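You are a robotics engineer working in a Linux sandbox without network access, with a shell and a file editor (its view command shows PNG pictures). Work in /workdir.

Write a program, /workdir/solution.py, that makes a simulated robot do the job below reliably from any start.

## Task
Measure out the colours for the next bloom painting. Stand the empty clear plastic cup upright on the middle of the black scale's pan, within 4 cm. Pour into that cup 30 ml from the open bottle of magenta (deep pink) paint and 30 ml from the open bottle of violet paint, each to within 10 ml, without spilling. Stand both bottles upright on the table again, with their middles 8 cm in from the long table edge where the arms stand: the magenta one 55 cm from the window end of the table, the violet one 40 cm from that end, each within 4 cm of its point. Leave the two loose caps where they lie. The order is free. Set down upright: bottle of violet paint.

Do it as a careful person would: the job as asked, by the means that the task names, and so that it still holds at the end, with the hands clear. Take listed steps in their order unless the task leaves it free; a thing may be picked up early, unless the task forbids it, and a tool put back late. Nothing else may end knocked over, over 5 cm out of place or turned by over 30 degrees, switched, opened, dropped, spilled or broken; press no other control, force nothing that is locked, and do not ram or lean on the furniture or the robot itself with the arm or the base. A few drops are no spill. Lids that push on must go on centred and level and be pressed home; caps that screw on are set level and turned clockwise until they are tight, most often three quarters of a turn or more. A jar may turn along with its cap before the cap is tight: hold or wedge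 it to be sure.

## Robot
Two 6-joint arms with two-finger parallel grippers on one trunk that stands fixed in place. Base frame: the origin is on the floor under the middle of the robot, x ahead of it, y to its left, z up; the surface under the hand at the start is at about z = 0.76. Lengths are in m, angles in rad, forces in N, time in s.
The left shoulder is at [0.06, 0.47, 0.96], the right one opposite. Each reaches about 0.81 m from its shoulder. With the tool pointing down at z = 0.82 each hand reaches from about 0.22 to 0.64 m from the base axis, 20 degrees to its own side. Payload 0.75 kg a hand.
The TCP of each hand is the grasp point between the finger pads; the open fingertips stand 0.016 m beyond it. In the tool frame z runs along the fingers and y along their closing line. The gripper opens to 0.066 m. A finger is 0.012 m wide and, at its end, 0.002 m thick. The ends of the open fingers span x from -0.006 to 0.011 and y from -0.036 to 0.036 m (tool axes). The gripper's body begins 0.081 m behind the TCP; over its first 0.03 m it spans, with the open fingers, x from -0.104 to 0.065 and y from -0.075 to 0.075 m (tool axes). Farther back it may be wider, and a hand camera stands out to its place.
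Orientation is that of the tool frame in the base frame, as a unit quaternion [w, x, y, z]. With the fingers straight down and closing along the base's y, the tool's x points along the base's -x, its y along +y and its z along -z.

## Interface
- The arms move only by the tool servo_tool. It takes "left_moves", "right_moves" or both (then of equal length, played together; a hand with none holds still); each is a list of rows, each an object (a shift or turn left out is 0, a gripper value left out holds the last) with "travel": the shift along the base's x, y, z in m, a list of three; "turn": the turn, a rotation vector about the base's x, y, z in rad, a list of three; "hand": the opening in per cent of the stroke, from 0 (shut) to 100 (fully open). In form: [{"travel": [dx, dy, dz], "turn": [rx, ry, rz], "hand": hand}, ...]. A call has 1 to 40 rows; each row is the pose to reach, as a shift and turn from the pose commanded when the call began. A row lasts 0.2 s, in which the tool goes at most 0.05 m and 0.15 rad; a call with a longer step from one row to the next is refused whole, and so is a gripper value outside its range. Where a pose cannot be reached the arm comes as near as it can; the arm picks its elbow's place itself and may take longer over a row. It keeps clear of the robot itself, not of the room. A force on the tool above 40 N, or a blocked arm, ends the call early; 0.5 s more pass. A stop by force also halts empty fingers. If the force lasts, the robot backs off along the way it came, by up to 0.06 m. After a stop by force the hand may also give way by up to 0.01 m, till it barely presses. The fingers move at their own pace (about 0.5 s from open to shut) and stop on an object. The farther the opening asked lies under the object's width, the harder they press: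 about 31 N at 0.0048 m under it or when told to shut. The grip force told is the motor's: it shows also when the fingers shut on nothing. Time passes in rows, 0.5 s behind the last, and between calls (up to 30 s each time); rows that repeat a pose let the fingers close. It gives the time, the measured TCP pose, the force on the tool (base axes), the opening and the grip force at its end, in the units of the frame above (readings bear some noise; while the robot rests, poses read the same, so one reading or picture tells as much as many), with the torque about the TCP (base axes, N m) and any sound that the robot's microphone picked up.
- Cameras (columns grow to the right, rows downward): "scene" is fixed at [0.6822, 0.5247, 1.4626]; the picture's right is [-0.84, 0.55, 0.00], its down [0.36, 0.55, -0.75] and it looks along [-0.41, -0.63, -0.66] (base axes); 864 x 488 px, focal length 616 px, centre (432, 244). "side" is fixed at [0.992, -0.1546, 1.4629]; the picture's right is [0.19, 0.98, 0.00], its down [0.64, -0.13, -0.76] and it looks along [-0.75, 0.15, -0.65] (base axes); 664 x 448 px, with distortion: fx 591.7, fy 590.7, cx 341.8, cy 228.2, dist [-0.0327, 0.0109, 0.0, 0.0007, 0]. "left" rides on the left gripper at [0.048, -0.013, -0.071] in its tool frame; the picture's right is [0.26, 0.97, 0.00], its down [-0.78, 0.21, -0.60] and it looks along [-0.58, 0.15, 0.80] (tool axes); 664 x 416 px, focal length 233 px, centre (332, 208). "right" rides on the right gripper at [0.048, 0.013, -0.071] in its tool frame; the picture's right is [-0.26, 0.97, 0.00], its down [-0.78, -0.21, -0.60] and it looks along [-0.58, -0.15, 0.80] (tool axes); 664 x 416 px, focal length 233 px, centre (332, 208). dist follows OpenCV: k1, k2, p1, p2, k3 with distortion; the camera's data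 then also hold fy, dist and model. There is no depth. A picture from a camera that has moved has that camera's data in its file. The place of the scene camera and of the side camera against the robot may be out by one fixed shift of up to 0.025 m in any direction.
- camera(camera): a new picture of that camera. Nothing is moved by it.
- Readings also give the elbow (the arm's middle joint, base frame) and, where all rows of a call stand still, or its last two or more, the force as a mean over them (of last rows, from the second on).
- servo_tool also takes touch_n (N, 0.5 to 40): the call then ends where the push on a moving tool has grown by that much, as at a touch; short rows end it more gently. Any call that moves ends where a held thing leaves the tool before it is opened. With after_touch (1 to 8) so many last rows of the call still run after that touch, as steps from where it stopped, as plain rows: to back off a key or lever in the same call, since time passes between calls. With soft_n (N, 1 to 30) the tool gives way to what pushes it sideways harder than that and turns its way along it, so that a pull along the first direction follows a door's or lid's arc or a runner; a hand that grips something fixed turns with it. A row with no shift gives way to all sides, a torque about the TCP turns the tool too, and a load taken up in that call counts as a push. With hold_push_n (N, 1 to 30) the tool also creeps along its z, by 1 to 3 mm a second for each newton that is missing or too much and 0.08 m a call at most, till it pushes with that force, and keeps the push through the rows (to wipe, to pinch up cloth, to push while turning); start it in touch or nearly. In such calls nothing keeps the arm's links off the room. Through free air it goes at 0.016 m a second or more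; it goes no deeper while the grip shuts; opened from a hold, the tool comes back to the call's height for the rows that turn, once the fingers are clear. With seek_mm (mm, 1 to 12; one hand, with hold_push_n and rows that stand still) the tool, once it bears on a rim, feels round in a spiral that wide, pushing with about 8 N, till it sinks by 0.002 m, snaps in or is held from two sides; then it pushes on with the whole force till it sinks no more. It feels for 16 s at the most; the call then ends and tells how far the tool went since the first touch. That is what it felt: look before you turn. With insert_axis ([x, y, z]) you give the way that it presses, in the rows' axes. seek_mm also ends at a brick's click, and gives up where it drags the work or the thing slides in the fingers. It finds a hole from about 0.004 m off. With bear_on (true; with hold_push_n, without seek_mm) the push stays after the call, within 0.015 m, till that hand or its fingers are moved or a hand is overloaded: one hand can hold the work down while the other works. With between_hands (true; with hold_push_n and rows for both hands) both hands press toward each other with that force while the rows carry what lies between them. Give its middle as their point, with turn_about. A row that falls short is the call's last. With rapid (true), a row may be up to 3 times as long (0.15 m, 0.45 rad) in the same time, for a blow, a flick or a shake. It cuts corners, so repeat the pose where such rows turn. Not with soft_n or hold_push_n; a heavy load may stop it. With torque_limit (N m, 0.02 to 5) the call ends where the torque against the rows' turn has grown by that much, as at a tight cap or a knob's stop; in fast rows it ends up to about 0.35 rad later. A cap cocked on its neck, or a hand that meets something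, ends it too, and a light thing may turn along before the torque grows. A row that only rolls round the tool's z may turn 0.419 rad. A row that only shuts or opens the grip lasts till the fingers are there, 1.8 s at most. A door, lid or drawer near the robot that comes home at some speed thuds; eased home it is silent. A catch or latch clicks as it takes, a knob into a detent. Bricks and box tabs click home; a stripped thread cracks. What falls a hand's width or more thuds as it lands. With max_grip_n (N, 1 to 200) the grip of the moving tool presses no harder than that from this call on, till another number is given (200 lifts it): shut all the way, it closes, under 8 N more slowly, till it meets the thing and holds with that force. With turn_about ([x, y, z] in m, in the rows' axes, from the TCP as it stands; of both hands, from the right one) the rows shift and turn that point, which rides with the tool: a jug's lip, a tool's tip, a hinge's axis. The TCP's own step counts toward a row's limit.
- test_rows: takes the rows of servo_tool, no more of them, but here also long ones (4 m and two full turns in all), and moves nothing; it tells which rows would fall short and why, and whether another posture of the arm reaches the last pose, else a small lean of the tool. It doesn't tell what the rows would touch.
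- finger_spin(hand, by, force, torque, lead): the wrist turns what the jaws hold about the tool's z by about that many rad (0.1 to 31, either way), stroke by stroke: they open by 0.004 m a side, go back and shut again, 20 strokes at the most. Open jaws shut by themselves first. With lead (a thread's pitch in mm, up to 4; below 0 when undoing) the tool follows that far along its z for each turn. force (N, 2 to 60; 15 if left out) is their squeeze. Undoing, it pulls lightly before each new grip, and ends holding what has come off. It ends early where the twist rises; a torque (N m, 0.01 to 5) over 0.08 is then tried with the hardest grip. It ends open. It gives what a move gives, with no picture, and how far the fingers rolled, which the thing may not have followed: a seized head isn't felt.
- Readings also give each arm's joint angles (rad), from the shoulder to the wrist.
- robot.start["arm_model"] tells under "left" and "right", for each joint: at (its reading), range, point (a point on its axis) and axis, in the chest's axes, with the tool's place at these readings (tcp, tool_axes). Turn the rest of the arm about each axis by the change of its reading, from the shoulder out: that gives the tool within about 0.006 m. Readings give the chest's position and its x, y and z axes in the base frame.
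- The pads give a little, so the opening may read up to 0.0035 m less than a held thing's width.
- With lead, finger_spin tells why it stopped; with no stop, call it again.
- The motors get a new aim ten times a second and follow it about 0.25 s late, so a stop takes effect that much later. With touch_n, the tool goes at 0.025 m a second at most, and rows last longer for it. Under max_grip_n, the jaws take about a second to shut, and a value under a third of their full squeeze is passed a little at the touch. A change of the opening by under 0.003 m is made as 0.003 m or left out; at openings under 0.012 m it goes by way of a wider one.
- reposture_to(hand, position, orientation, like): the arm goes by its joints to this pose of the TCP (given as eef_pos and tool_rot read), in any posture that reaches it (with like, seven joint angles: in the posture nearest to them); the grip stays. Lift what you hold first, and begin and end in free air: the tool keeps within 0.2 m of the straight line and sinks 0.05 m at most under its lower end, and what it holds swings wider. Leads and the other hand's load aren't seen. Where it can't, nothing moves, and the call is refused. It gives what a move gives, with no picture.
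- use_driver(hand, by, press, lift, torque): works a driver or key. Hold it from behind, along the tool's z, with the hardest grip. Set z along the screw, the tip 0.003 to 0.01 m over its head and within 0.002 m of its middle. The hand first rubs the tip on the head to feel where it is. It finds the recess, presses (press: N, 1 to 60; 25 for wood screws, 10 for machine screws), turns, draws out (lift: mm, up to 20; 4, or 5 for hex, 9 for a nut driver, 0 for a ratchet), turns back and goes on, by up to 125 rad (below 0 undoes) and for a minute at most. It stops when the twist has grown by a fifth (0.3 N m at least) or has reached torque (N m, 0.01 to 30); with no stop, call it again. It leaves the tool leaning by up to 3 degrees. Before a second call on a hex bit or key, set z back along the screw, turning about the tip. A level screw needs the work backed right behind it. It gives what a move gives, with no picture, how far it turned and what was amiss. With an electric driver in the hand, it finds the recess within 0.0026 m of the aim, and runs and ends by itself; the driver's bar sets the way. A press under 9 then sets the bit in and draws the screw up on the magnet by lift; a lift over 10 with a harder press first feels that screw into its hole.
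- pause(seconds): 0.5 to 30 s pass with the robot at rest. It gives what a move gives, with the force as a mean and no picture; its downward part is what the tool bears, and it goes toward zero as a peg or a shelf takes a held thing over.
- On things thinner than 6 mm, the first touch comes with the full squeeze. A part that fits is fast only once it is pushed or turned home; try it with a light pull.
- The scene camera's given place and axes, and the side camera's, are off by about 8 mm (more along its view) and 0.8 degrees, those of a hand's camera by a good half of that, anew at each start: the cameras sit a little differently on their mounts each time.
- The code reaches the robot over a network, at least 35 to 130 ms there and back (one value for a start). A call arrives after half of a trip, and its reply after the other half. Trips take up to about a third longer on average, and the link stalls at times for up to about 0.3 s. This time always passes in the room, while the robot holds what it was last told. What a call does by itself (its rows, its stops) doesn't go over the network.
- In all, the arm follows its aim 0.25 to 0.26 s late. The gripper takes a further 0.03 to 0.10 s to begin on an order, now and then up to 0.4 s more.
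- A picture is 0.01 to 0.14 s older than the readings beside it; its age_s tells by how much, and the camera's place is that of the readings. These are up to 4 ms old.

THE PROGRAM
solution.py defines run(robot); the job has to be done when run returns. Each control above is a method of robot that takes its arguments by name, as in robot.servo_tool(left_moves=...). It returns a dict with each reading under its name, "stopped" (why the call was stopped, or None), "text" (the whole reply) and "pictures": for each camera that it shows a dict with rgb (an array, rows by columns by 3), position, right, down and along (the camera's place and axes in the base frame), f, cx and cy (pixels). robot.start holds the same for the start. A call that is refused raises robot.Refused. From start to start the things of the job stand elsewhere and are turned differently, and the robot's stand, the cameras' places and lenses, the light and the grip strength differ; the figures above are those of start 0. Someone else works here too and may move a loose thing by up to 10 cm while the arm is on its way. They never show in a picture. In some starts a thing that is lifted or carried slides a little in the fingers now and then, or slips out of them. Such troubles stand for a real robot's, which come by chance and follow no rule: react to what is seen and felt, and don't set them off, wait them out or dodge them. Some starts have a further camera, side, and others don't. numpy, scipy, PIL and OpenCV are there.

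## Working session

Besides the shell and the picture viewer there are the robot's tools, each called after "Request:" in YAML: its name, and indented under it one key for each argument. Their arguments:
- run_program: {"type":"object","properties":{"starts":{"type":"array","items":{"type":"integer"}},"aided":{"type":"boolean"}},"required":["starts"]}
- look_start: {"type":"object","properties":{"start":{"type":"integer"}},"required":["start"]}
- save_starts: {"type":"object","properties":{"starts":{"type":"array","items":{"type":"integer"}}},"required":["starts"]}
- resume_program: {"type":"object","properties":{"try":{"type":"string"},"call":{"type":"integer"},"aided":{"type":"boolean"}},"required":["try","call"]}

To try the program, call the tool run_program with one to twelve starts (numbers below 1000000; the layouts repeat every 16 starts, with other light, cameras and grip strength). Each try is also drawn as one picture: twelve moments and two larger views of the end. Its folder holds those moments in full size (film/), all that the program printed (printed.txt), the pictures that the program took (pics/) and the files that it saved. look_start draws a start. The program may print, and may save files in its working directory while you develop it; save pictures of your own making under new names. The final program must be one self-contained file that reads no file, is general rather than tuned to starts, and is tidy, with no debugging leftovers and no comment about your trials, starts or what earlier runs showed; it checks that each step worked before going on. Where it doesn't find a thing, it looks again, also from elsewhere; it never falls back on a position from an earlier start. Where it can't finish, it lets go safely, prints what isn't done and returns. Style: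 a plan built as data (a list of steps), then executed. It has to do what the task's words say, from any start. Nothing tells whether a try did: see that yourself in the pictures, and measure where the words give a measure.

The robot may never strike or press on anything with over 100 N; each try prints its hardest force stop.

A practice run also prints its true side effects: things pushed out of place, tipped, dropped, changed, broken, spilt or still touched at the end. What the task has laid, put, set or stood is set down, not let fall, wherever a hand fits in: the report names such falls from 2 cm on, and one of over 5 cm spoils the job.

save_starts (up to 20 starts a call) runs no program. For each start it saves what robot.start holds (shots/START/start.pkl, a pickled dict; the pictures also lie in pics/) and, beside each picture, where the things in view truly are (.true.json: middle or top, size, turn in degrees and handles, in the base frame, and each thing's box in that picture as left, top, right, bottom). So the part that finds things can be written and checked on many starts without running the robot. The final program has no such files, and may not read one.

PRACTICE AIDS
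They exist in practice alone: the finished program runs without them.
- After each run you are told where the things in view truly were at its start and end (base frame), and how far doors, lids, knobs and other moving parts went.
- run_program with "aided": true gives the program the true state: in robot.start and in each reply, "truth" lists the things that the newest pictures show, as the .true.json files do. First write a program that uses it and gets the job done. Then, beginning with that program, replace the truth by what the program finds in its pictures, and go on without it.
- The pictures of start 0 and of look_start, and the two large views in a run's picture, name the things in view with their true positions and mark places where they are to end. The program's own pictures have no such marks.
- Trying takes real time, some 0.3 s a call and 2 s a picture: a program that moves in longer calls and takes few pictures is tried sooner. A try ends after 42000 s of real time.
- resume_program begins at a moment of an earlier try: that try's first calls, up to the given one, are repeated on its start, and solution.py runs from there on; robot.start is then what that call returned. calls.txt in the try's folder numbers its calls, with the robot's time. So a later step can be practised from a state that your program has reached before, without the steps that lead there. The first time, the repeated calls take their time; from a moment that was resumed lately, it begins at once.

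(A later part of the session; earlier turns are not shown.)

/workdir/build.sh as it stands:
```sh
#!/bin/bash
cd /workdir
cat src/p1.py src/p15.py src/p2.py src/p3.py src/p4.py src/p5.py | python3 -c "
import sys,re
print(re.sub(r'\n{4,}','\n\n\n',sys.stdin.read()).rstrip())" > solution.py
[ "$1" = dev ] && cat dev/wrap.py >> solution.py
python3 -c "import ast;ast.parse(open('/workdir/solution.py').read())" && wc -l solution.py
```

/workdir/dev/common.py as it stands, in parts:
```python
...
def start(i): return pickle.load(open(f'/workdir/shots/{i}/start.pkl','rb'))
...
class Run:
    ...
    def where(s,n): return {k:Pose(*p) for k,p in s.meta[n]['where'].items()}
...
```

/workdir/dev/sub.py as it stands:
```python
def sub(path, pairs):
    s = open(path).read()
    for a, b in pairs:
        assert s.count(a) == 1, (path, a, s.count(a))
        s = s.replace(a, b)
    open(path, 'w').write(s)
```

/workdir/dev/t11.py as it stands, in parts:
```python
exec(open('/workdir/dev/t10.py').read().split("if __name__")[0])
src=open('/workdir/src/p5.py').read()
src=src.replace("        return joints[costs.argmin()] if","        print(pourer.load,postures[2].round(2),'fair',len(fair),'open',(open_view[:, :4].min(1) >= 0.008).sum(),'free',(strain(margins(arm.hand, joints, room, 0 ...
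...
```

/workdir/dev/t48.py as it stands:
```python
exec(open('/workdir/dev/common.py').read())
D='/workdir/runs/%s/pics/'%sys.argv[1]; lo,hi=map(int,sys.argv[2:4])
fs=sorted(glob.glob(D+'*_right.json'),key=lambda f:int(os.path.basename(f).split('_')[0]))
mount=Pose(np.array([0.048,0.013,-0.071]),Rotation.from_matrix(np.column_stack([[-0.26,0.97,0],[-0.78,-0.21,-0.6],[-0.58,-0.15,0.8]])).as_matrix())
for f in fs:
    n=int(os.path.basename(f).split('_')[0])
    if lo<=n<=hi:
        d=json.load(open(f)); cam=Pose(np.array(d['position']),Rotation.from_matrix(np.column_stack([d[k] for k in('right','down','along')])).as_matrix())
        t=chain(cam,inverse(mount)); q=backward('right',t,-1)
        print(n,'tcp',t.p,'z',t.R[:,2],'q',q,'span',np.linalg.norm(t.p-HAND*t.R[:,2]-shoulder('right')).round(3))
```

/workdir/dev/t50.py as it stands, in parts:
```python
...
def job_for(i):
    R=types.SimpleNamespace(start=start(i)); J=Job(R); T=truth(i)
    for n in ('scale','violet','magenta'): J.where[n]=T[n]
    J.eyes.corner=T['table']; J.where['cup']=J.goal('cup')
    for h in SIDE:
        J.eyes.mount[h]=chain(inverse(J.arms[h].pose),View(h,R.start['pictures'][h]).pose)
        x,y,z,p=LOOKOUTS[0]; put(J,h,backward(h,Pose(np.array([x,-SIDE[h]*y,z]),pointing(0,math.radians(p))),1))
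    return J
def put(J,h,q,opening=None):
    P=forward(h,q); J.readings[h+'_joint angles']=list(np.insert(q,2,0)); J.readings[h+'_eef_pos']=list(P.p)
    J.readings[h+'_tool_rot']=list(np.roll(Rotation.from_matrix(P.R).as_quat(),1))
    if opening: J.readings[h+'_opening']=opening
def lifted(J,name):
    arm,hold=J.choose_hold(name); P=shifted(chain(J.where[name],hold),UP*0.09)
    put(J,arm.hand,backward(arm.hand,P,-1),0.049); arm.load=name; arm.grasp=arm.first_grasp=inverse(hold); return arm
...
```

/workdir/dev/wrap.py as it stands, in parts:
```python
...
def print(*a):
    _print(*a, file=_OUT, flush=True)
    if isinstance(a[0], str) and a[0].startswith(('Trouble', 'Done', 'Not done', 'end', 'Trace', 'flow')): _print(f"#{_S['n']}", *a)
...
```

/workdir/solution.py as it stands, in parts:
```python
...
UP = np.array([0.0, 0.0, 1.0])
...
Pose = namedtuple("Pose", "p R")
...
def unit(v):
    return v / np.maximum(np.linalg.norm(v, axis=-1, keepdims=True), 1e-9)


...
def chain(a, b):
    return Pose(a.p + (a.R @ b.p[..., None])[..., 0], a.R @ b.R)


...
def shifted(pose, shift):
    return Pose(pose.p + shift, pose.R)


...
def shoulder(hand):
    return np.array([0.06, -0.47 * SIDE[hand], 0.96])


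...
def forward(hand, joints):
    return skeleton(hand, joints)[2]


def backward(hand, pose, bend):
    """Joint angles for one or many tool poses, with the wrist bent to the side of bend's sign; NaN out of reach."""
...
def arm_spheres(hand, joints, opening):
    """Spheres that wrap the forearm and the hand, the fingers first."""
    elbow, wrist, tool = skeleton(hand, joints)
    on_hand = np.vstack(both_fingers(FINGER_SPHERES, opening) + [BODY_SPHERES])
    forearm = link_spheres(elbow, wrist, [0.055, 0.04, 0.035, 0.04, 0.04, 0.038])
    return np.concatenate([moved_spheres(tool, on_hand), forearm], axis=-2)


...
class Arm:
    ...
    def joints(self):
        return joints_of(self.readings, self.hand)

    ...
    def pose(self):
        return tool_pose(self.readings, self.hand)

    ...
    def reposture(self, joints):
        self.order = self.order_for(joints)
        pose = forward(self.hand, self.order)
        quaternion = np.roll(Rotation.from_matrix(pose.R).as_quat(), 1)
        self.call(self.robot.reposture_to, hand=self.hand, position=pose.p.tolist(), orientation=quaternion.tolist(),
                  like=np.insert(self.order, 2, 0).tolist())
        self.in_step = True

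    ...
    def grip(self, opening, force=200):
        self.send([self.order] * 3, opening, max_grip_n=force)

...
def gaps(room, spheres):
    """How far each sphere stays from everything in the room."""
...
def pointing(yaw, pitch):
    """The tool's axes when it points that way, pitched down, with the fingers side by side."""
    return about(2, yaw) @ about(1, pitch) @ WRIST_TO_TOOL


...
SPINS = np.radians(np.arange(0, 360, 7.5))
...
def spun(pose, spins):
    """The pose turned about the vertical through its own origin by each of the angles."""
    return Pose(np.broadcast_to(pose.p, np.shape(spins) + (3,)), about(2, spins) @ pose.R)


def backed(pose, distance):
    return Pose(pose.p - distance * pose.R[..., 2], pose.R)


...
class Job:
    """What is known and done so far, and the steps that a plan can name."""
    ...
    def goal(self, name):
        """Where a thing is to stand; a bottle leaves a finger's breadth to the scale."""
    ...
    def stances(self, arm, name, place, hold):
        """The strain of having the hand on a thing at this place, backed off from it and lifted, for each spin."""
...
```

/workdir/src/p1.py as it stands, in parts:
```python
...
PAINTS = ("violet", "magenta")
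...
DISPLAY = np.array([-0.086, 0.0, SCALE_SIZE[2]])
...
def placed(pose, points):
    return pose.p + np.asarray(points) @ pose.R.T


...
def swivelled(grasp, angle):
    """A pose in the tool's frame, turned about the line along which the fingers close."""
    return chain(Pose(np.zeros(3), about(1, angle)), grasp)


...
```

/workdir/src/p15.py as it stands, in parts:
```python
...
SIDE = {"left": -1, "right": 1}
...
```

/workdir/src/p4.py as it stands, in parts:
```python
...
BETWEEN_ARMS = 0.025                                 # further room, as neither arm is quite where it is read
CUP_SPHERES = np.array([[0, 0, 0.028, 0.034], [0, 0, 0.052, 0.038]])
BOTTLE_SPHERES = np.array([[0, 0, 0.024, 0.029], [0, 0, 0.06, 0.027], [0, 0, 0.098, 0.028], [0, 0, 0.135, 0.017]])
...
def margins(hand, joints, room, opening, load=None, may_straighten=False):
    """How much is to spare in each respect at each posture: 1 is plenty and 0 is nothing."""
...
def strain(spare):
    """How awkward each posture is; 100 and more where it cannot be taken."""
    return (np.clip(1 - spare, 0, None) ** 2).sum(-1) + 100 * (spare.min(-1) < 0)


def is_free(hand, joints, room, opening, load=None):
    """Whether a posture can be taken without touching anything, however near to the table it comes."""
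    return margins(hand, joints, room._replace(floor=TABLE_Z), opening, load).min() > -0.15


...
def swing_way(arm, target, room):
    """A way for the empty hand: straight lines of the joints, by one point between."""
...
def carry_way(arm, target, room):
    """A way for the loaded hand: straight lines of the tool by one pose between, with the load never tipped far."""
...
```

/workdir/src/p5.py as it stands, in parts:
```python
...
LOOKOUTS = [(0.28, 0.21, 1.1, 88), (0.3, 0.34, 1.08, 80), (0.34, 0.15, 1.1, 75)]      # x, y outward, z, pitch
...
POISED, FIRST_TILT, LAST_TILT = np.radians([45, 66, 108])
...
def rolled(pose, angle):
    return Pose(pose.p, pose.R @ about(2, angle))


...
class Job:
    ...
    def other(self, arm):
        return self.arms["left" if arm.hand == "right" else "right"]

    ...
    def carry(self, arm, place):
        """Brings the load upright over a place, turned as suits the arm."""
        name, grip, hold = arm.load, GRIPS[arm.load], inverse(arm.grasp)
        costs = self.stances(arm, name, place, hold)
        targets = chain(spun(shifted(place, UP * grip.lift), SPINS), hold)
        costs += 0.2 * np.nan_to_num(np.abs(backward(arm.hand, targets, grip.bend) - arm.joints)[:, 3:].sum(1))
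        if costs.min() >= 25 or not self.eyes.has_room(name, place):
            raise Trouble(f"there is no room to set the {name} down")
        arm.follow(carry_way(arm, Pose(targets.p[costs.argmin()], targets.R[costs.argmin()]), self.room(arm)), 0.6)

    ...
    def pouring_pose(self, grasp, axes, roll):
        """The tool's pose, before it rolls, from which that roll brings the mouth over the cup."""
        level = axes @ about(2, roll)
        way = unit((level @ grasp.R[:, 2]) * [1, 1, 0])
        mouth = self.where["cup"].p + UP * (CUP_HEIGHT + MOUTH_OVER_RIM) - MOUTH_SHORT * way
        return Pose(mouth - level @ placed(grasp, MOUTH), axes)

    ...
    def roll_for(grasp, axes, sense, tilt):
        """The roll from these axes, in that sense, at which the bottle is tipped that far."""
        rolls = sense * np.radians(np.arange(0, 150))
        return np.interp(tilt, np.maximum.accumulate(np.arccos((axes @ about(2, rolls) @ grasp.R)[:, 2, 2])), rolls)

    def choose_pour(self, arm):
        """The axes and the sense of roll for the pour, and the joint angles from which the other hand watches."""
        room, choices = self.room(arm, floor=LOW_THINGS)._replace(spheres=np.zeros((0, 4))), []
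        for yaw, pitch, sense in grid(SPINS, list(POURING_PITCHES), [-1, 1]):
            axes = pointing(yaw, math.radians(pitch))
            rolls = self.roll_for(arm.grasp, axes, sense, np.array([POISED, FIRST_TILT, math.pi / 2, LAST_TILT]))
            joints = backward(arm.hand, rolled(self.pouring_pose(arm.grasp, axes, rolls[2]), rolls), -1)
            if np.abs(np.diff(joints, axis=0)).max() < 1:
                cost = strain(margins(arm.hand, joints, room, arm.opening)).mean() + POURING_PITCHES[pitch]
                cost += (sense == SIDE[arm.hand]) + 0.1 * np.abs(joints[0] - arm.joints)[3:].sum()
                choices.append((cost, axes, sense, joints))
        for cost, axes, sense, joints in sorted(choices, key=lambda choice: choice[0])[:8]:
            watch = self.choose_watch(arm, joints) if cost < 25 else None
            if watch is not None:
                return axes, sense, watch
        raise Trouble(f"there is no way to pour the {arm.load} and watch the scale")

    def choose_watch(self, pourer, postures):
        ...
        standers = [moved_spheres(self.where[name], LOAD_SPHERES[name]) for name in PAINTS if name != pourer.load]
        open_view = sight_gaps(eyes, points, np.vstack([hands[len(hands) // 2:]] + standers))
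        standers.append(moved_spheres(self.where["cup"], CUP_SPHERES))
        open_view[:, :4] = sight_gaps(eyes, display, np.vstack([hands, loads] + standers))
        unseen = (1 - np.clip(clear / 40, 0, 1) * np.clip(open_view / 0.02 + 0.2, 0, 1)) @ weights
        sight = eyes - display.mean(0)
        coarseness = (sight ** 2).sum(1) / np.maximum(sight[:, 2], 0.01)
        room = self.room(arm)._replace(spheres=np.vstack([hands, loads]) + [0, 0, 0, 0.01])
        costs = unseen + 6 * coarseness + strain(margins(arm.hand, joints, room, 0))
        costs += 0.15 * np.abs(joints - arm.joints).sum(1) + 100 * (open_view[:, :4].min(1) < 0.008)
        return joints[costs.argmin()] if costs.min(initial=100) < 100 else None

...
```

Request:
resume_program:
  try: "044_start718"
  call: 85

```text
start 718: the program ran to its end; ended at 123 s after 16 calls; force stops 8, the hardest at 40 N; side effects: mixing cup tipped; violet bottle tipped; violet bottle is still touched; picture: runs/046_start718/film.png
truly, at the start (base frame, m): mixing cup middle [0.487, 0.401, 0.796], turned -36.0 degrees; paint scale pan top [0.428, 0.103, 0.778], turned -90.0 degrees; bottle of magenta paint middle [0.482, 0.271, 0.834], turned -120.0 degrees; front of the table top [0.39, -0.17, 0.76], turned -90.0 degrees; bottle of violet paint middle [0.397, -0.176, 0.834], turned 68.0 degrees; paint scale middle [0.41, 0.103, 0.769], turned -90.0 degrees; lid middle [0.35, 0.4, 0.769], turned -90.0 degrees; paint scale tare button middle [0.324, 0.048, 0.779], slid to -0.0 (shut 0.0, open 0.002); lid middle [0.35, -0.35, 0.769], turned -90.0 degrees; spirit level middle [0.535, -0.277, 0.786], turned -90.0 degrees
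truly, at the end (base frame, m): mixing cup middle [0.336, 0.105, 0.809], turned -74.0 degrees; paint scale pan top [0.428, 0.103, 0.778], turned -90.0 degrees; bottle of magenta paint middle [0.482, 0.271, 0.834], turned -120.0 degrees; front of the table top [0.39, -0.17, 0.76], turned -90.0 degrees; bottle of violet paint middle [0.424, 0.061, 1.024], turned 108.0 degrees; paint scale middle [0.41, 0.103, 0.769], turned -90.0 degrees; paint scale tare button middle [0.324, 0.048, 0.779], slid to -0.0 (shut 0.0, open 0.002); lid middle [0.35, 0.4, 0.769], turned -90.0 degrees; spirit level middle [0.535, -0.277, 0.786], turned -90.0 degrees; sponge middle [0.66, -0.21, 0.776]
truly, parts that move: paint scale tare button slides from 0 (shut) to 2 (open) mm: -0 at the start, -0 to -0 on the way, -0 at the end; paint tray turns from 0 (shut) to 360 (open) degrees: 0 at the start, 0 to 0 on the way, 0 at the end; dial turns from 0 (shut) to 355 (open) degrees: 0 at the start, 0 to 0 on the way, 0 at the end; medium pump slides from 0 (shut) to 13 (open) mm: -0 at the start, -0 to -0 on the way, -0 at the end
start q [1.19 0.59] z 90.9 F 6.6 
   out q [1.19 0.58] z 90.8 F 9.3 stopped in row 6 (
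   out q [1.19 0.58] z 90.9 F 4.1 stopped in row 5 (
   out q [1.19 0.58] z 90.6 F 5.7 stopped in row 6 (
T1 slow in q [1.19 0.58] z 91.5 F 11.2 stopped in row 8 (
   out q [1.19 0.56] z 92.0 F 4.3 stopped in row 5 (
   out q [1.19 0.53] z 92.9 F 2.7 stopped in row 5 (
   out q [1.19 0.53] z 92.4 F 12.1 stopped in row 6 (
T2 shoulder up q [1.19 0.48] z 94.0 F 9.9 stopped in row 7 (
T2 elbow fold q [1.1  1.11] z 84.1 F 34.8 
   out q [0.98 0.61] z 102.5 F 12.4 
T3 medium in q [0.73 1.09] z 102.8 F 29.8 
   out q [0.94 0.65] z 104.1 F 28.7 
T4 usual in q [0.73 1.1 ] z 102.4 F 30.2 
T4 shoulder up q [0.72 1.08] z 103.0 F 11.9 
T4 elbow fold q [0.72 1.11] z 102.7 F 6.0 
T5 fast in from 1.1 q [0.54 1.45] z 101.8 F 24.1
```

```bash
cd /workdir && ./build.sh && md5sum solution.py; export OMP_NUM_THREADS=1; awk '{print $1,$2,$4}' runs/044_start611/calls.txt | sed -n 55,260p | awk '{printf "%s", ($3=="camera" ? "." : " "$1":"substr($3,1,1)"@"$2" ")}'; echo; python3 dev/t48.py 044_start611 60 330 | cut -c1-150
```

```text
1588 solution.py
1d290d5de69e79fffd4238e5e4dbd605  solution.py
 55:s@52.8  56:s@54.1  57:r@55.6  58:s@57.5 . 60:s@59.4 . 62:s@61.1 . 64:s@63.0 . 66:s@64.5 . 68:s@67.0 .... 73:s@73.6 . 75:s@76.9 .... 80:s@80.5 .... 85:s@82.9 ..... 91:p@84.9 . 93:p@86.0 . 95:p@87.1 . 97:s@87.9 . 99:s@88.7 . 101:s@89.6 . 103:s@90.4 . 105:s@91.3 . 107:s@92.1 . 109:s@92.9 . 111:s@93.8 . 113:s@94.6 . 115:s@95.4 . 117:s@96.2 . 119:s@97.0 . 121:s@97.8 . 123:s@98.6 . 125:s@99.5 . 127:s@100.3 . 129:s@101.1 ................................................. 179:s@105.0 ... 183:s@106.0  184:p@107.0 . 186:p@108.1 . 188:p@109.2 . 190:s@112.7 ... 194:s@116.2  195:s@120.5 .... 200:s@123.7 .... 205:s@125.8  206:s@126.5  207:s@127.2  208:s@128.0  209:s@129.4  210:s@131.3  211:p@132.4  212:p@133.5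  213:s@134.6  214:s@136.8  215:s@139.3  216:r@140.1  217:s@142.7  218:r@144.1  219:s@145.7  220:s@148.4  221:s@150.4 ........ 230:s@155.0  231:r@156.4  232:s@157.9  233:s@161.1 . 235:s@162.9 . 237:s@164.6 . 239:s@166.7 . 241:s@168.4 . 243:s@171.3 .... 248:s@176.4 . 250:s@185.1  251:s@186.1 .... 256:s@190.5 ....
65 tcp [ 0.383 -0.205  0.871] z [ 0.346  0.828 -0.441] q [ 0.375  0.291  2.406 -1.043 -0.841  0.429] span 0.272
68 tcp [ 0.411 -0.186  0.857] z [ 0.341  0.861 -0.376] q [ 0.376  0.44   2.282 -1.01  -0.925  0.415] span 0.306
70 tcp [ 0.415 -0.167  0.85 ] z [ 0.328  0.851 -0.411] q [ 0.429  0.46   2.227 -1.004 -0.856  0.473] span 0.32
72 tcp [ 0.429 -0.129  0.833] z [ 0.323  0.843 -0.43 ] q [ 0.515  0.552  2.1   -0.948 -0.785  0.492] span 0.352
75 tcp [ 0.43  -0.128  0.833] z [ 0.32   0.845 -0.429] q [ 0.515  0.555  2.093 -0.956 -0.785  0.503] span 0.354
77 tcp [ 0.429 -0.128  0.922] z [ 0.318  0.844 -0.432] q [ 0.516  0.304  2.092 -1.212 -0.665  0.848] span 0.354
83 tcp [0.505 0.067 0.936] z [ 0.856  0.489 -0.17 ] q [ 1.013  0.813  1.291  1.009 -0.585 -1.604] span 0.518
85 tcp [0.506 0.068 0.937] z [ 0.858  0.487 -0.164] q [ 1.014  0.819  1.282  1.009 -0.591 -1.609] span 0.519
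90 tcp [0.517 0.056 0.912] z [ 0.848  0.499 -0.179] q [ 0.977  0.846  1.313  0.889 -0.576 -1.854] span 0.514
95 tcp [0.507 0.058 0.898] z [ 0.85   0.499 -0.167] q [ 0.996  0.867  1.334  0.857 -0.626 -1.796] span 0.511
211 tcp [ 0.338 -0.229  0.93 ] z [ 0.891  0.234 -0.39 ] q [ 1.094 -0.011  2.583  1.146 -0.848 -0.559] span 0.224
216 tcp [ 0.338 -0.24   0.847] z [ 0.887  0.257 -0.384] q [ 1.057  0.356  2.637  0.826 -1.073 -0.061] span 0.208
243 tcp [ 0.298 -0.343  1.08 ] z [ 0.174  0.    -0.985] q [ 0.56  -0.393  1.906  3.049 -1.48  -2.575] span 0.398
247 tcp [ 0.298 -0.343  1.081] z [ 0.175  0.    -0.985] q [ 0.56  -0.393  1.906  3.049 -1.48  -2.575] span 0.398
267 tcp [ 0.298 -0.343  1.084] z [ 0.183  0.004 -0.983] q [ 0.559 -0.399  1.901  3.047 -1.482 -2.573] span 0.399
276 tcp [0.31  0.018 0.919] z [ 0.797  0.447 -0.406] q [ 1.347  0.459  1.85   1.407 -0.757  1.11 ] span 0.411
281 tcp [0.31  0.019 0.918] z [ 0.796  0.448 -0.407] q [ 1.347  0.462  1.847  1.407 -0.756  1.109] span 0.411
282 tcp [0.31  0.019 0.918] z [ 0.796  0.448 -0.407] q [ 1.347  0.462  1.847  1.407 -0.755  1.109] span 0.411
284 tcp [0.31  0.019 0.918] z [ 0.796  0.448 -0.407] q [ 1.347  0.463  1.847  1.406 -0.755  1.109] span 0.411
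286 tcp [0.31  0.019 0.918] z [ 0.796  0.449 -0.407] q [ 1.347  0.463  1.847  1.406 -0.755  1.109] span 0.411
288 tcp [0.31  0.019 0.918] z [ 0.795  0.449 -0.407] q [ 1.347  0.463  1.846  1.406 -0.755  1.109] span 0.411
290 tcp [0.31  0.019 0.918] z [ 0.795  0.449 -0.407] q [ 1.347  0.464  1.846  1.406 -0.755  1.109] span 0.412
292 tcp [0.31  0.019 0.918] z [ 0.795  0.449 -0.407] q [ 1.347  0.464  1.846  1.406 -0.755  1.11 ] span 0.411
294 tcp [0.31  0.019 0.918] z [ 0.795  0.449 -0.408] q [ 1.347  0.464  1.846  1.406 -0.755  1.109] span 0.411
296 tcp [0.31  0.019 0.918] z [ 0.795  0.449 -0.408] q [ 1.347  0.464  1.846  1.406 -0.755  1.109] span 0.412
298 tcp [0.31  0.019 0.918] z [ 0.795  0.449 -0.408] q [ 1.348  0.464  1.846  1.405 -0.755  1.11 ] span 0.411
300 tcp [0.31  0.019 0.918] z [ 0.795  0.449 -0.408] q [ 1.348  0.464  1.846  1.406 -0.754  1.109] span 0.412
302 tcp [0.31  0.019 0.918] z [ 0.795  0.45  -0.408] q [ 1.347  0.465  1.846  1.405 -0.754  1.109] span 0.412
305 tcp [0.31  0.02  0.917] z [ 0.795  0.45  -0.408] q [ 1.348  0.465  1.845  1.405 -0.754  1.109] span 0.412
307 tcp [0.31  0.02  0.917] z [ 0.795  0.45  -0.408] q [ 1.348  0.465  1.845  1.405 -0.754  1.11 ] span 0.412
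309 tcp [0.31  0.02  0.917] z [ 0.795  0.45  -0.408] q [ 1.348  0.465  1.845  1.405 -0.754  1.109] span 0.412
311 tcp [0.309 0.02  0.917] z [ 0.795  0.45  -0.408] q [ 1.348  0.466  1.845  1.405 -0.755  1.109] span 0.412
313 tcp [0.309 0.02  0.917] z [ 0.795  0.45  -0.408] q [ 1.348  0.466  1.845  1.405 -0.754  1.11 ] span 0.412
315 tcp [0.309 0.02  0.917] z [ 0.794  0.45  -0.408] q [ 1.348  0.466  1.845  1.405 -0.755  1.11 ] span 0.412
317 tcp [0.309 0.02  0.917] z [ 0.794  0.45  -0.408] q [ 1.348  0.466  1.845  1.406 -0.755  1.109] span 0.412
319 tcp [0.309 0.02  0.917] z [ 0.794  0.45  -0.408] q [ 1.348  0.466  1.845  1.405 -0.754  1.109] span 0.412
321 tcp [0.309 0.02  0.917] z [ 0.794  0.45  -0.408] q [ 1.348  0.466  1.845  1.405 -0.754  1.11 ] span 0.412
323 tcp [0.309 0.02  0.917] z [ 0.794  0.45  -0.408] q [ 1.348  0.467  1.845  1.405 -0.754  1.11 ] span 0.412
324 tcp [0.309 0.02  0.917] z [ 0.794  0.45  -0.408] q [ 1.348  0.467  1.845  1.405 -0.754  1.11 ] span 0.412
325 tcp [0.309 0.02  0.917] z [ 0.794  0.45  -0.408] q [ 1.348  0.467  1.845  1.405 -0.754  1.11 ] span 0.412
326 tcp [0.309 0.02  0.917] z [ 0.794  0.45  -0.408] q [ 1.348  0.467  1.845  1.405 -0.754  1.11 ] span 0.412
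327 tcp [0.309 0.02  0.917] z [ 0.794  0.45  -0.408] q [ 1.348  0.467  1.845  1.405 -0.754  1.11 ] span 0.412
328 tcp [0.309 0.02  0.917] z [ 0.794  0.45  -0.408] q [ 1.348  0.467  1.845  1.405 -0.754  1.11 ] span 0.412
329 tcp [0.309 0.02  0.917] z [ 0.794  0.45  -0.408] q [ 1.348  0.467  1.845  1.405 -0.754  1.11 ] span 0.412
330 tcp [0.309 0.02  0.917] z [ 0.794  0.45  -0.408] q [ 1.348  0.467  1.845  1.405 -0.754  1.11 ] span 0.412
```

View /workdir/runs/044_start611/film.png

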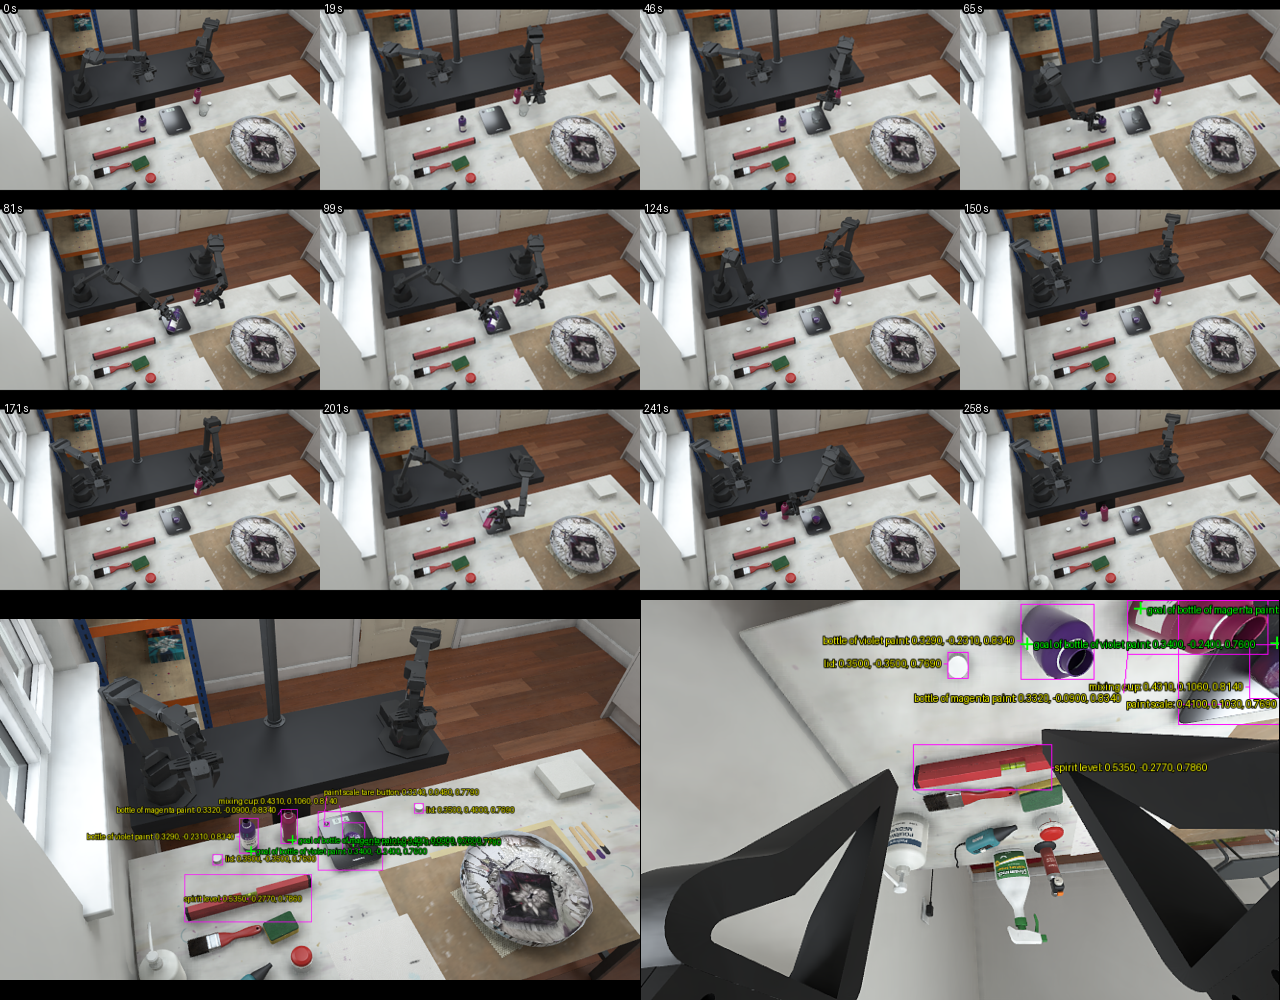

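```bash
cd /workdir && ./build.sh && cat >> solution.py <<'EOF'

def run(robot):
    np.set_printoptions(suppress=True, linewidth=200, precision=2)
    job = Job(robot); arm = job.arms['right']
    def show(tag):
        r = job.readings
        print(tag, 'q', arm.joints, 'p', (arm.pose.p * 100).round(1), 'F', round(float(np.linalg.norm(r['right_force'])), 1), (r['stopped'] or '')[:18])
    show('start')
    if arm.joints[2] > 2:
        print(robot.start['text'][:500])
        arm.grip(100)
        z = arm.pose.R[:, 2]
        print(robot.test_rows(right_moves=[{'travel': (-d * z).tolist()} for d in np.arange(0.01, 0.13, 0.01)])['text'][:900])
        return
    arm.load = 'violet'
    inward = unit((shoulder('right') - arm.pose.p) * [1, 1, 0])
    target = backward('right', shifted(arm.pose, UP * 0.12 + 0.04 * inward), -1); print(target)
    for _ in range(4):
        with contextlib.suppress(Trouble):
            arm.reposture(target)
        show('reposture')
        if not job.readings['stopped']:
            break
EOF
```

```text
1588 solution.py
```

Request:
resume_program:
  try: "044_start718"
  call: 85

```text
start 718: the program ran to its end; ended at 92 s after 4 calls; force stops 4, the hardest at 40 N; side effects: violet bottle tipped; violet bottle is still touched; picture: runs/047_start718/film.png
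truly, at the start (base frame, m): mixing cup middle [0.487, 0.401, 0.796], turned -36.0 degrees; paint scale pan top [0.428, 0.103, 0.778], turned -90.0 degrees; bottle of magenta paint middle [0.482, 0.271, 0.834], turned -120.0 degrees; front of the table top [0.39, -0.17, 0.76], turned -90.0 degrees; bottle of violet paint middle [0.397, -0.176, 0.834], turned 68.0 degrees; paint scale middle [0.41, 0.103, 0.769], turned -90.0 degrees; lid middle [0.35, 0.4, 0.769], turned -90.0 degrees; paint scale tare button middle [0.324, 0.048, 0.779], slid to -0.0 (shut 0.0, open 0.002); lid middle [0.35, -0.35, 0.769], turned -90.0 degrees; spirit level middle [0.535, -0.277, 0.786], turned -90.0 degrees
truly, at the end (base frame, m): mixing cup middle [0.38, 0.112, 0.814], turned -109.0 degrees; paint scale pan top [0.428, 0.103, 0.778], turned -90.0 degrees; bottle of magenta paint middle [0.482, 0.271, 0.834], turned -120.0 degrees; front of the table top [0.39, -0.17, 0.76], turned -90.0 degrees; bottle of violet paint middle [0.476, 0.121, 0.856], turned 110.0 degrees; paint scale middle [0.41, 0.103, 0.769], turned -90.0 degrees; paint scale tare button middle [0.324, 0.048, 0.779], slid to -0.0 (shut 0.0, open 0.002); lid middle [0.35, 0.4, 0.769], turned -90.0 degrees; sponge middle [0.66, -0.21, 0.776]; spirit level middle [0.535, -0.277, 0.786], turned -90.0 degrees; paper towel middle [0.877, 0.054, 0.76], its own corners [[0.727, 0.182, 0.761], [0.749, -0.096, 0.76], [1.027, -0.074, 0.76], [1.005, 0.204, 0.761]], 100% lying open; dial middle [0.78, -0.18, 0.808], turned to 0.0 degrees (shut 0.0, open 355.0); timer middle [0.78, -0.18, 0.777], turned -90.0 degrees
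truly, parts that move: paint scale tare button slides from 0 (shut) to 2 (open) mm: -0 at the start, -0 to -0 on the way, -0 at the end; paint tray turns from 0 (shut) to 360 (open) degrees: 0 at the start, 0 to 0 on the way, 0 at the end; dial turns from 0 (shut) to 355 (open) degrees: 0 at the start, 0 to 0 on the way, 0 at the end; medium pump slides from 0 (shut) to 13 (open) mm: -0 at the start, -0 to -0 on the way, -0 at the end
start q [ 0.83  1.19  0.59 -1.64 -0.52  0.18] p [49.8 16.  90.9] F 6.6 
[ 0.82  0.81  0.93 -1.71 -0.54  0.26]
reposture q [ 0.83  1.17  0.69 -1.66 -0.53  0.2 ] p [49.3 15.1 88. ] F 26.0 stopped (right han
reposture q [ 0.83  1.11  0.79 -1.67 -0.53  0.22] p [48.9 14.1 88.1] F 18.5 stopped (right han
reposture q [ 0.82  1.09  0.84 -1.67 -0.53  0.23] p [48.6 13.5 87.2] F 17.8 stopped (right han
reposture q [ 0.83  1.1   0.87 -1.7  -0.53  0.25] p [47.7 13.  84.9] F 7.3 stopped (right han
```

Request:
resume_program:
  try: "044_start611"
  call: 209

```text
start 611: the program ran to its end; ended at 131 s after 2 calls; force stops 0; side effects: none; picture: runs/048_start611/film.png
truly, at the start (base frame, m): mixing cup middle [0.416, 0.318, 0.796], turned 83.0 degrees; paint scale pan top [0.428, 0.103, 0.778], turned -90.0 degrees; bottle of magenta paint middle [0.296, 0.318, 0.834], turned -73.0 degrees; front of the table top [0.39, -0.17, 0.76], turned -90.0 degrees; bottle of violet paint middle [0.415, -0.127, 0.834], turned 161.0 degrees; paint scale tare button middle [0.324, 0.048, 0.779], slid to -0.0 (shut 0.0, open 0.002); lid middle [0.35, 0.4, 0.769], turned -90.0 degrees; paint scale middle [0.41, 0.103, 0.769], turned -90.0 degrees; lid middle [0.35, -0.35, 0.769], turned -90.0 degrees; spirit level middle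 [0.535, -0.277, 0.786], turned -90.0 degrees
truly, at the end (base frame, m): mixing cup middle [0.431, 0.106, 0.814], turned 47.0 degrees; paint scale pan top [0.428, 0.103, 0.778], turned -90.0 degrees; bottle of magenta paint middle [0.296, 0.318, 0.834], turned -73.0 degrees; front of the table top [0.39, -0.17, 0.76], turned -90.0 degrees; bottle of violet paint middle [0.329, -0.231, 0.834], turned 108.0 degrees; lid middle [0.35, -0.35, 0.769], turned -90.0 degrees; spirit level middle [0.535, -0.277, 0.786], turned -90.0 degrees; paint scale tare button middle [0.324, 0.048, 0.779], slid to -0.0 (shut 0.0, open 0.002); sponge middle [0.66, -0.21, 0.776]; paint scale middle [0.41, 0.103, 0.769], turned -90.0 degrees; flat brush middle [0.64, -0.38, 0.768], turned -90.0 degrees; lid middle [0.35, 0.4, 0.769], turned -90.0 degrees; dial middle [0.78, -0.18, 0.808], turned to 0.0 degrees (shut 0.0, open 355.0)
truly, parts that move: paint scale tare button slides from 0 (shut) to 2 (open) mm: -0 at the start, -0 to -0 on the way, -0 at the end; paint tray turns from 0 (shut) to 360 (open) degrees: 0 at the start, 0 to 0 on the way, 0 at the end; dial turns from 0 (shut) to 355 (open) degrees: 0 at the start, 0 to 0 on the way, 0 at the end; medium pump slides from 0 (shut) to 13 (open) mm: -0 at the start, -0 to -0 on the way, -0 at the end
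start q [ 1.05  0.47  2.62  0.79 -1.15  0.01] p [ 34.  -24.1  82.8] F 11.9 
time_s: 129.4
left_eef_pos: [0.2778, 0.2119, 1.1011]
left_tool_rot: [0.019, -0.003, 1.0, -0.001]
left_force: [6.0, -5.4, 1.8]
left_mean force: [5.5, -6.23, 1.46]
left_moment: [-0.17, -0.05, -0.03]
left_opening: 0.066
left_grip_force: 0.0
left_joint angles: [0.887, -0.082, 0.0, 1.529, -0.028, 1.669, 0.887]
left_elbow: [0.0819, 0.443, 1.2639]
right_eef_pos: [0.3402, -0.2407, 0.8278]
right_tool_rot: [0.554, -0.092, 0.822, 0.093]
right_force: [-2.1, -7.5, 9.0]
right_mean force: [-3.17, -7.84, 10.19]
right hand would fall short: row 7, 8, 9, 10, 11, 12 (row 7: the arm would meet the robot's body; short by 0.004 m and 0.0 rad; another posture of the arm reaches the last pose)
```

```bash
cd /workdir && ./build.sh && md5sum solution.py
```

```text
1588 solution.py
1d290d5de69e79fffd4238e5e4dbd605  solution.py
```

```bash
cd /workdir && md5sum solution.py; cat dev/sub.py; export OMP_NUM_THREADS=1 OPENBLAS_NUM_THREADS=1; cat > dev/t52.py <<'EOF'
import sys; sys.argv=sys.argv[:1]
exec(open('/workdir/dev/t50.py').read())
J=job_for(3); arm=J.arms['right']; q=np.array([1.05,0.47,2.62,0.79,-1.15,0.01]); P=forward('right',q)
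room=J.room(arm,['violet'],0)._replace(spheres=np.zeros((0,4)))
for d in (0,.04,.06,.07,.095):
    qq=backward('right',backed(P,d),-1); g=gaps(room,arm_spheres('right',qq,.066)); print(d,qq,g.min().round(3),g.argmin())
hold=Pose(np.array([0,0,0.068]),pointing(0,math.radians(22.5))); arm.load='violet'
c=J.stances(arm,'violet',J.goal('violet'),hold)
for now in ([1.0,0.82,1.29,1.0,-0.59,-1.6],[0.83,1.0,0.85,-1.69,-0.46,0.72]):
    T=chain(spun(shifted(J.goal('violet'),UP*.09),SPINS),hold); Q=backward('right',T,-1); t=0.2*np.abs(Q-now)[:,3:].sum(1)
    for k in range(0,16): print(round(math.degrees(SPINS[k])),c[k].round(2),t[k].round(2),(c+t)[k].round(2),Q[k], gaps(room,arm_spheres('right',backward('right',backed(chain(spun(J.goal('violet'),SPINS[k]),hold),.095),-1),.066)).min().round(3))
    break
EOF
python3 dev/t52.py
```

```text
1d290d5de69e79fffd4238e5e4dbd605  solution.py
def sub(path, pairs):
    s = open(path).read()
    for a, b in pairs:
        assert s.count(a) == 1, (path, a, s.count(a))
        s = s.replace(a, b)
    open(path, 'w').write(s)
0 [ 1.05  0.47  2.62  0.79 -1.15  0.01] 0.018 14
0.04 [ 1.194  0.385  2.717  0.932 -1.163  0.015] 0.011 11
0.06 [ 1.281  0.339  2.758  1.021 -1.163  0.009] -0.006 11
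0.07 [ 1.329  0.316  2.777  1.071 -1.163  0.003] -0.011 11
0.095 [ 1.46   0.252  2.817  1.212 -1.16  -0.024] -0.003 11
0 50.9 0.38 51.29 [ 1.178  0.114  2.484  1.449 -1.035 -0.59 ] 0.0
7 50.88 0.34 51.21 [ 1.131  0.065  2.56   1.266 -0.953 -0.535] 0.0
15 50.81 0.29 51.1 [ 1.062  0.021  2.627  1.045 -0.874 -0.46 ] 0.0
22 26.1 0.34 26.44 [ 0.969 -0.016  2.68   0.778 -0.801 -0.357] 0.0
30 26.98 0.42 27.4 [ 0.854 -0.042  2.716  0.458 -0.744 -0.218] -0.013
38 27.59 0.52 28.1 [ 0.722 -0.055  2.732  0.095 -0.716 -0.046] -0.027
45 27.08 0.63 27.71 [ 0.587 -0.051  2.727 -0.278 -0.725  0.134] -0.022
53 25.9 0.74 26.64 [ 0.462 -0.031  2.7   -0.622 -0.769  0.291] -0.002
60 0.11 0.83 0.94 [ 0.357  0.001  2.655 -0.916 -0.836  0.412] 0.027
68 0.0 0.92 0.92 [ 0.276  0.042  2.595 -1.159 -0.912  0.5  ] 0.055
75 0.0 0.99 0.99 [ 0.218  0.089  2.524 -1.36  -0.993  0.564] 0.053
82 0.0 1.05 1.05 [ 0.181  0.139  2.443 -1.529 -1.076  0.611] 0.048
90 0.0 1.1 1.1 [ 0.16   0.191  2.357 -1.671 -1.16   0.647] 0.045
98 0.0 1.14 1.15 [ 0.153  0.244  2.266 -1.794 -1.244  0.673] 0.048
105 0.0 1.19 1.19 [ 0.156  0.297  2.173 -1.901 -1.33   0.691] 0.055
112 0.0 1.22 1.23 [ 0.167  0.35   2.078 -1.995 -1.416  0.702] 0.063
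```

```bash
cd /workdir && export OMP_NUM_THREADS=1 OPENBLAS_NUM_THREADS=1; cp -r src dev/src_042 2>/dev/null; cat > dev/t53.py <<'EOF'
# offline: the planner's chain lift -> pour -> watch -> set down, over all layouts with noise
import sys; args=sys.argv[1:]; sys.argv=sys.argv[:1]
exec(open('/workdir/dev/t50.py').read())
exec(open(args[0]).read())
reps=int(args[1]); res=[]
for i in range(16):
  for rep in range(reps):
    rng=np.random.default_rng(100*i+rep); J=job_for(i)
    J.where['cup']=shifted(J.where['cup'],[*rng.normal(size=2)*0.009,0])
    for name in PAINTS:
        arm=lifted(J,name); arm.grasp=shifted(swivelled(arm.grasp,rng.normal()*0.06),arm.grasp.R[:,2]*rng.uniform(-.008,.004))
        row=dict(i=i,name=name,hand=arm.hand)
        try:
            axes,sense,watch=J.choose_pour(arm)
            st=lambda t: rolled(J.pouring_pose(arm.grasp,axes,J.roll_for(arm.grasp,axes,sense,math.pi/2)),J.roll_for(arm.grasp,axes,sense,t))
            q=backward(arm.hand,st(FIRST_TILT),-1); z=axes[:,2]
            row.update(elbow=q[2],yaw=round(math.degrees(math.atan2(z[1],z[0]))),pitch=round(math.degrees(math.asin(-z[2]))),sense=int(sense),welbow=watch[2],q5=backward(arm.hand,st(LAST_TILT),-1)[5])
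            o=J.other(arm); cam=chain(forward(o.hand,watch),J.eyes.mount[o.hand]); s=cam.p-placed(J.where['scale'],DISPLAY); row['coarse']=(s@s)/s[2]
            way=carry_way(arm,shifted(st(POISED),UP*.03),J.room(arm)); put(J,arm.hand,way[-1]); row['bend1']=np.abs(way[:,4]).min()
            swing_way(o,watch,J.room(o))
            got=[]; arm.follow=lambda w,p: got.append(w); J.carry(arm,J.goal(name)); w=got[0]; P=forward(arm.hand,w[-1]); row['bend2']=np.abs(w[:,4]).min()
            row['setyaw']=round(math.degrees(math.atan2(P.R[1,2],P.R[0,2])))
            row['gap']=gaps(J.room(arm,[name],0)._replace(spheres=np.zeros((0,4))),arm_spheres(arm.hand,backward(arm.hand,backed(shifted(P,-UP*.09),.095),-1),.066)).min()
        except Trouble as t: row['trouble']=str(t)
        res.append(row); arm.load=None; J.where[name]=J.goal(name)
        x,y,z,p=LOOKOUTS[0]; put(J,arm.hand,backward(arm.hand,Pose(np.array([x,-SIDE[arm.hand]*y,z]),pointing(0,math.radians(p))),1),0.066)
from collections import Counter
for name in PAINTS:
    R=[r for r in res if r['name']==name]; print(name,Counter(r['hand'] for r in R),'troubles',[(r['i'],r['trouble']) for r in R if 'trouble' in r])
    for k in ('elbow','welbow','coarse','bend1','bend2','gap'): print('  ',k,np.percentile([r[k] for r in R if k in r],[0,10,50,90,100]))
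    print('   |q5|',max(abs(r['q5']) for r in R if 'q5' in r).round(2),'pour',Counter((r.get('yaw'),r.get('pitch'),r.get('sense')) for r in R).most_common(),'\n   set',sorted(Counter(r.get('setyaw',999) for r in R).items()))
EOF
python3 - <<'EOF'
exec(open('/workdir/dev/sub.py').read())
sub('/workdir/src/p4.py',[
("""def is_free(hand""",'''def overreach(joints):
    """The cost of a nearly straight elbow, at which the joints' friction reads as a force that stops the arm."""
    return 5 * np.maximum(EASY_ELBOW - joints[..., 2], 0)


def is_free(hand'''),
("""CUP_SPHERES = np""","""EASY_ELBOW = 1.2                                     # rad; the arm is straight at 0.2
CUP_SPHERES = np"""),
])
sub('/workdir/src/p5.py',[
("""                cost += (sense == SIDE[arm.hand]) + 0.1 * np.abs(joints[0] - arm.joints)[3:].sum()
""","""                cost += (sense == SIDE[arm.hand]) + 0.1 * np.abs(joints[0] - arm.joints)[3:].sum()
                cost += overreach(joints).max()
"""),
("""strain(margins(arm.hand, joints, room, 0))
""","""strain(margins(arm.hand, joints, room, 0)) + overreach(joints)
"""),
("costs += 0.2 * np.nan_to_num(np.abs(backward(arm.hand, targets","costs += 0.08 * np.nan_to_num(np.abs(backward(arm.hand, targets"),
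])
EOF
cat src/p1.py src/p15.py src/p2.py src/p3.py src/p4.py src/p5.py > dev/new.py
(time python3 dev/t53.py dev/solution_042.py 4) > dev/o1.txt 2>&1 &
(time python3 dev/t53.py dev/new.py 4) > dev/o2.txt 2>&1; wait; echo OLD; cat dev/o1.txt; echo NEW; cat dev/o2.txt
```

```text
OLD
violet Counter({'right': 64}) troubles []
   elbow [0.811 0.863 1.048 1.278 1.351]
   welbow [1.34  1.771 1.977 2.344 2.679]
   coarse [0.27  0.371 0.384 0.499 0.512]
   bend1 [0.34  0.437 0.495 0.644 0.85 ]
   bend2 [0.427 0.478 0.564 0.644 0.85 ]
   gap [0.011 0.022 0.052 0.064 0.073]
   |q5| 2.9 pour [((75, 17, -1), 36), ((30, 10, -1), 11), ((82, 17, -1), 10), ((98, 17, -1), 3), ((68, 17, -1), 3), ((90, 17, -1), 1)] 
   set [(-45, 3), (-38, 1), (-37, 1), (15, 6), (68, 6), (75, 20), (82, 14), (83, 5), (90, 8)]
magenta Counter({'left': 64}) troubles []
   elbow [1.147 1.227 1.522 1.993 2.133]
   welbow [0.904 1.12  1.805 1.917 2.158]
   coarse [0.382 0.397 0.409 0.471 0.691]
   bend1 [0.602 0.76  0.932 1.23  1.488]
   bend2 [0.409 0.499 0.562 0.694 1.332]
   gap [0.012 0.023 0.034 0.042 0.052]
   |q5| 2.83 pour [((-83, 17, 1), 24), ((-90, 17, 1), 10), ((-105, 17, 1), 9), ((-98, 17, 1), 7), ((-8, 17, 1), 5), ((-30, 17, 1), 2), ((-15, 17, 1), 2), ((-128, 17, 1), 1), ((-120, 17, 1), 1), ((30, 17, 1), 1), ((-75, 17, 1), 1), ((-22, 17, 1), 1)] 
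   set [(-135, 2), (-105, 2), (-98, 5), (-97, 4), (-90, 32), (-83, 2), (-82, 2), (-53, 1), (-45, 3), (-38, 7), (-37, 3), (-30, 1)]

real	1m8.679s
user	1m4.134s
sys	0m2.658s
NEW
violet Counter({'right': 64}) troubles []
   elbow [1.167 1.206 1.296 1.399 1.416]
   welbow [1.34  1.389 1.964 2.379 2.679]
   coarse [0.27  0.336 0.418 0.493 0.513]
   bend1 [0.307 0.385 0.453 0.624 0.85 ]
   bend2 [0.392 0.47  0.522 0.624 0.85 ]
   gap [0.02  0.023 0.047 0.055 0.06 ]
   |q5| 2.99 pour [((30, 10, -1), 24), ((38, 10, -1), 12), ((75, 17, -1), 9), ((82, 17, -1), 5), ((68, 10, -1), 3), ((90, 17, -1), 3), ((60, 10, -1), 3), ((68, 17, -1), 2), ((30, 17, -1), 2), ((98, 17, -1), 1)] 
   set [(-45, 9), (-38, 8), (-37, 4), (15, 4), (60, 1), (67, 9), (68, 17), (75, 7), (82, 1), (83, 2), (90, 2)]
magenta Counter({'left': 64}) troubles []
   elbow [1.197 1.242 1.522 1.993 2.133]
   welbow [1.215 1.477 1.817 1.934 2.158]
   coarse [0.382 0.397 0.408 0.471 0.691]
   bend1 [0.602 0.76  0.932 1.178 1.488]
   bend2 [0.413 0.504 0.56  0.691 1.317]
   gap [0.012 0.023 0.035 0.044 0.052]
   |q5| 2.83 pour [((-83, 17, 1), 24), ((-90, 17, 1), 10), ((-98, 17, 1), 10), ((-105, 17, 1), 6), ((-8, 17, 1), 5), ((-30, 17, 1), 2), ((-15, 17, 1), 2), ((-128, 17, 1), 1), ((-120, 17, 1), 1), ((30, 17, 1), 1), ((-75, 17, 1), 1), ((-22, 17, 1), 1)] 
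   set [(-135, 1), (-128, 1), (-105, 2), (-98, 3), (-97, 4), (-90, 34), (-83, 1), (-82, 3), (-53, 1), (-45, 3), (-38, 7), (-37, 3), (-30, 1)]

real	1m9.239s
user	1m5.692s
sys	0m2.075s
```

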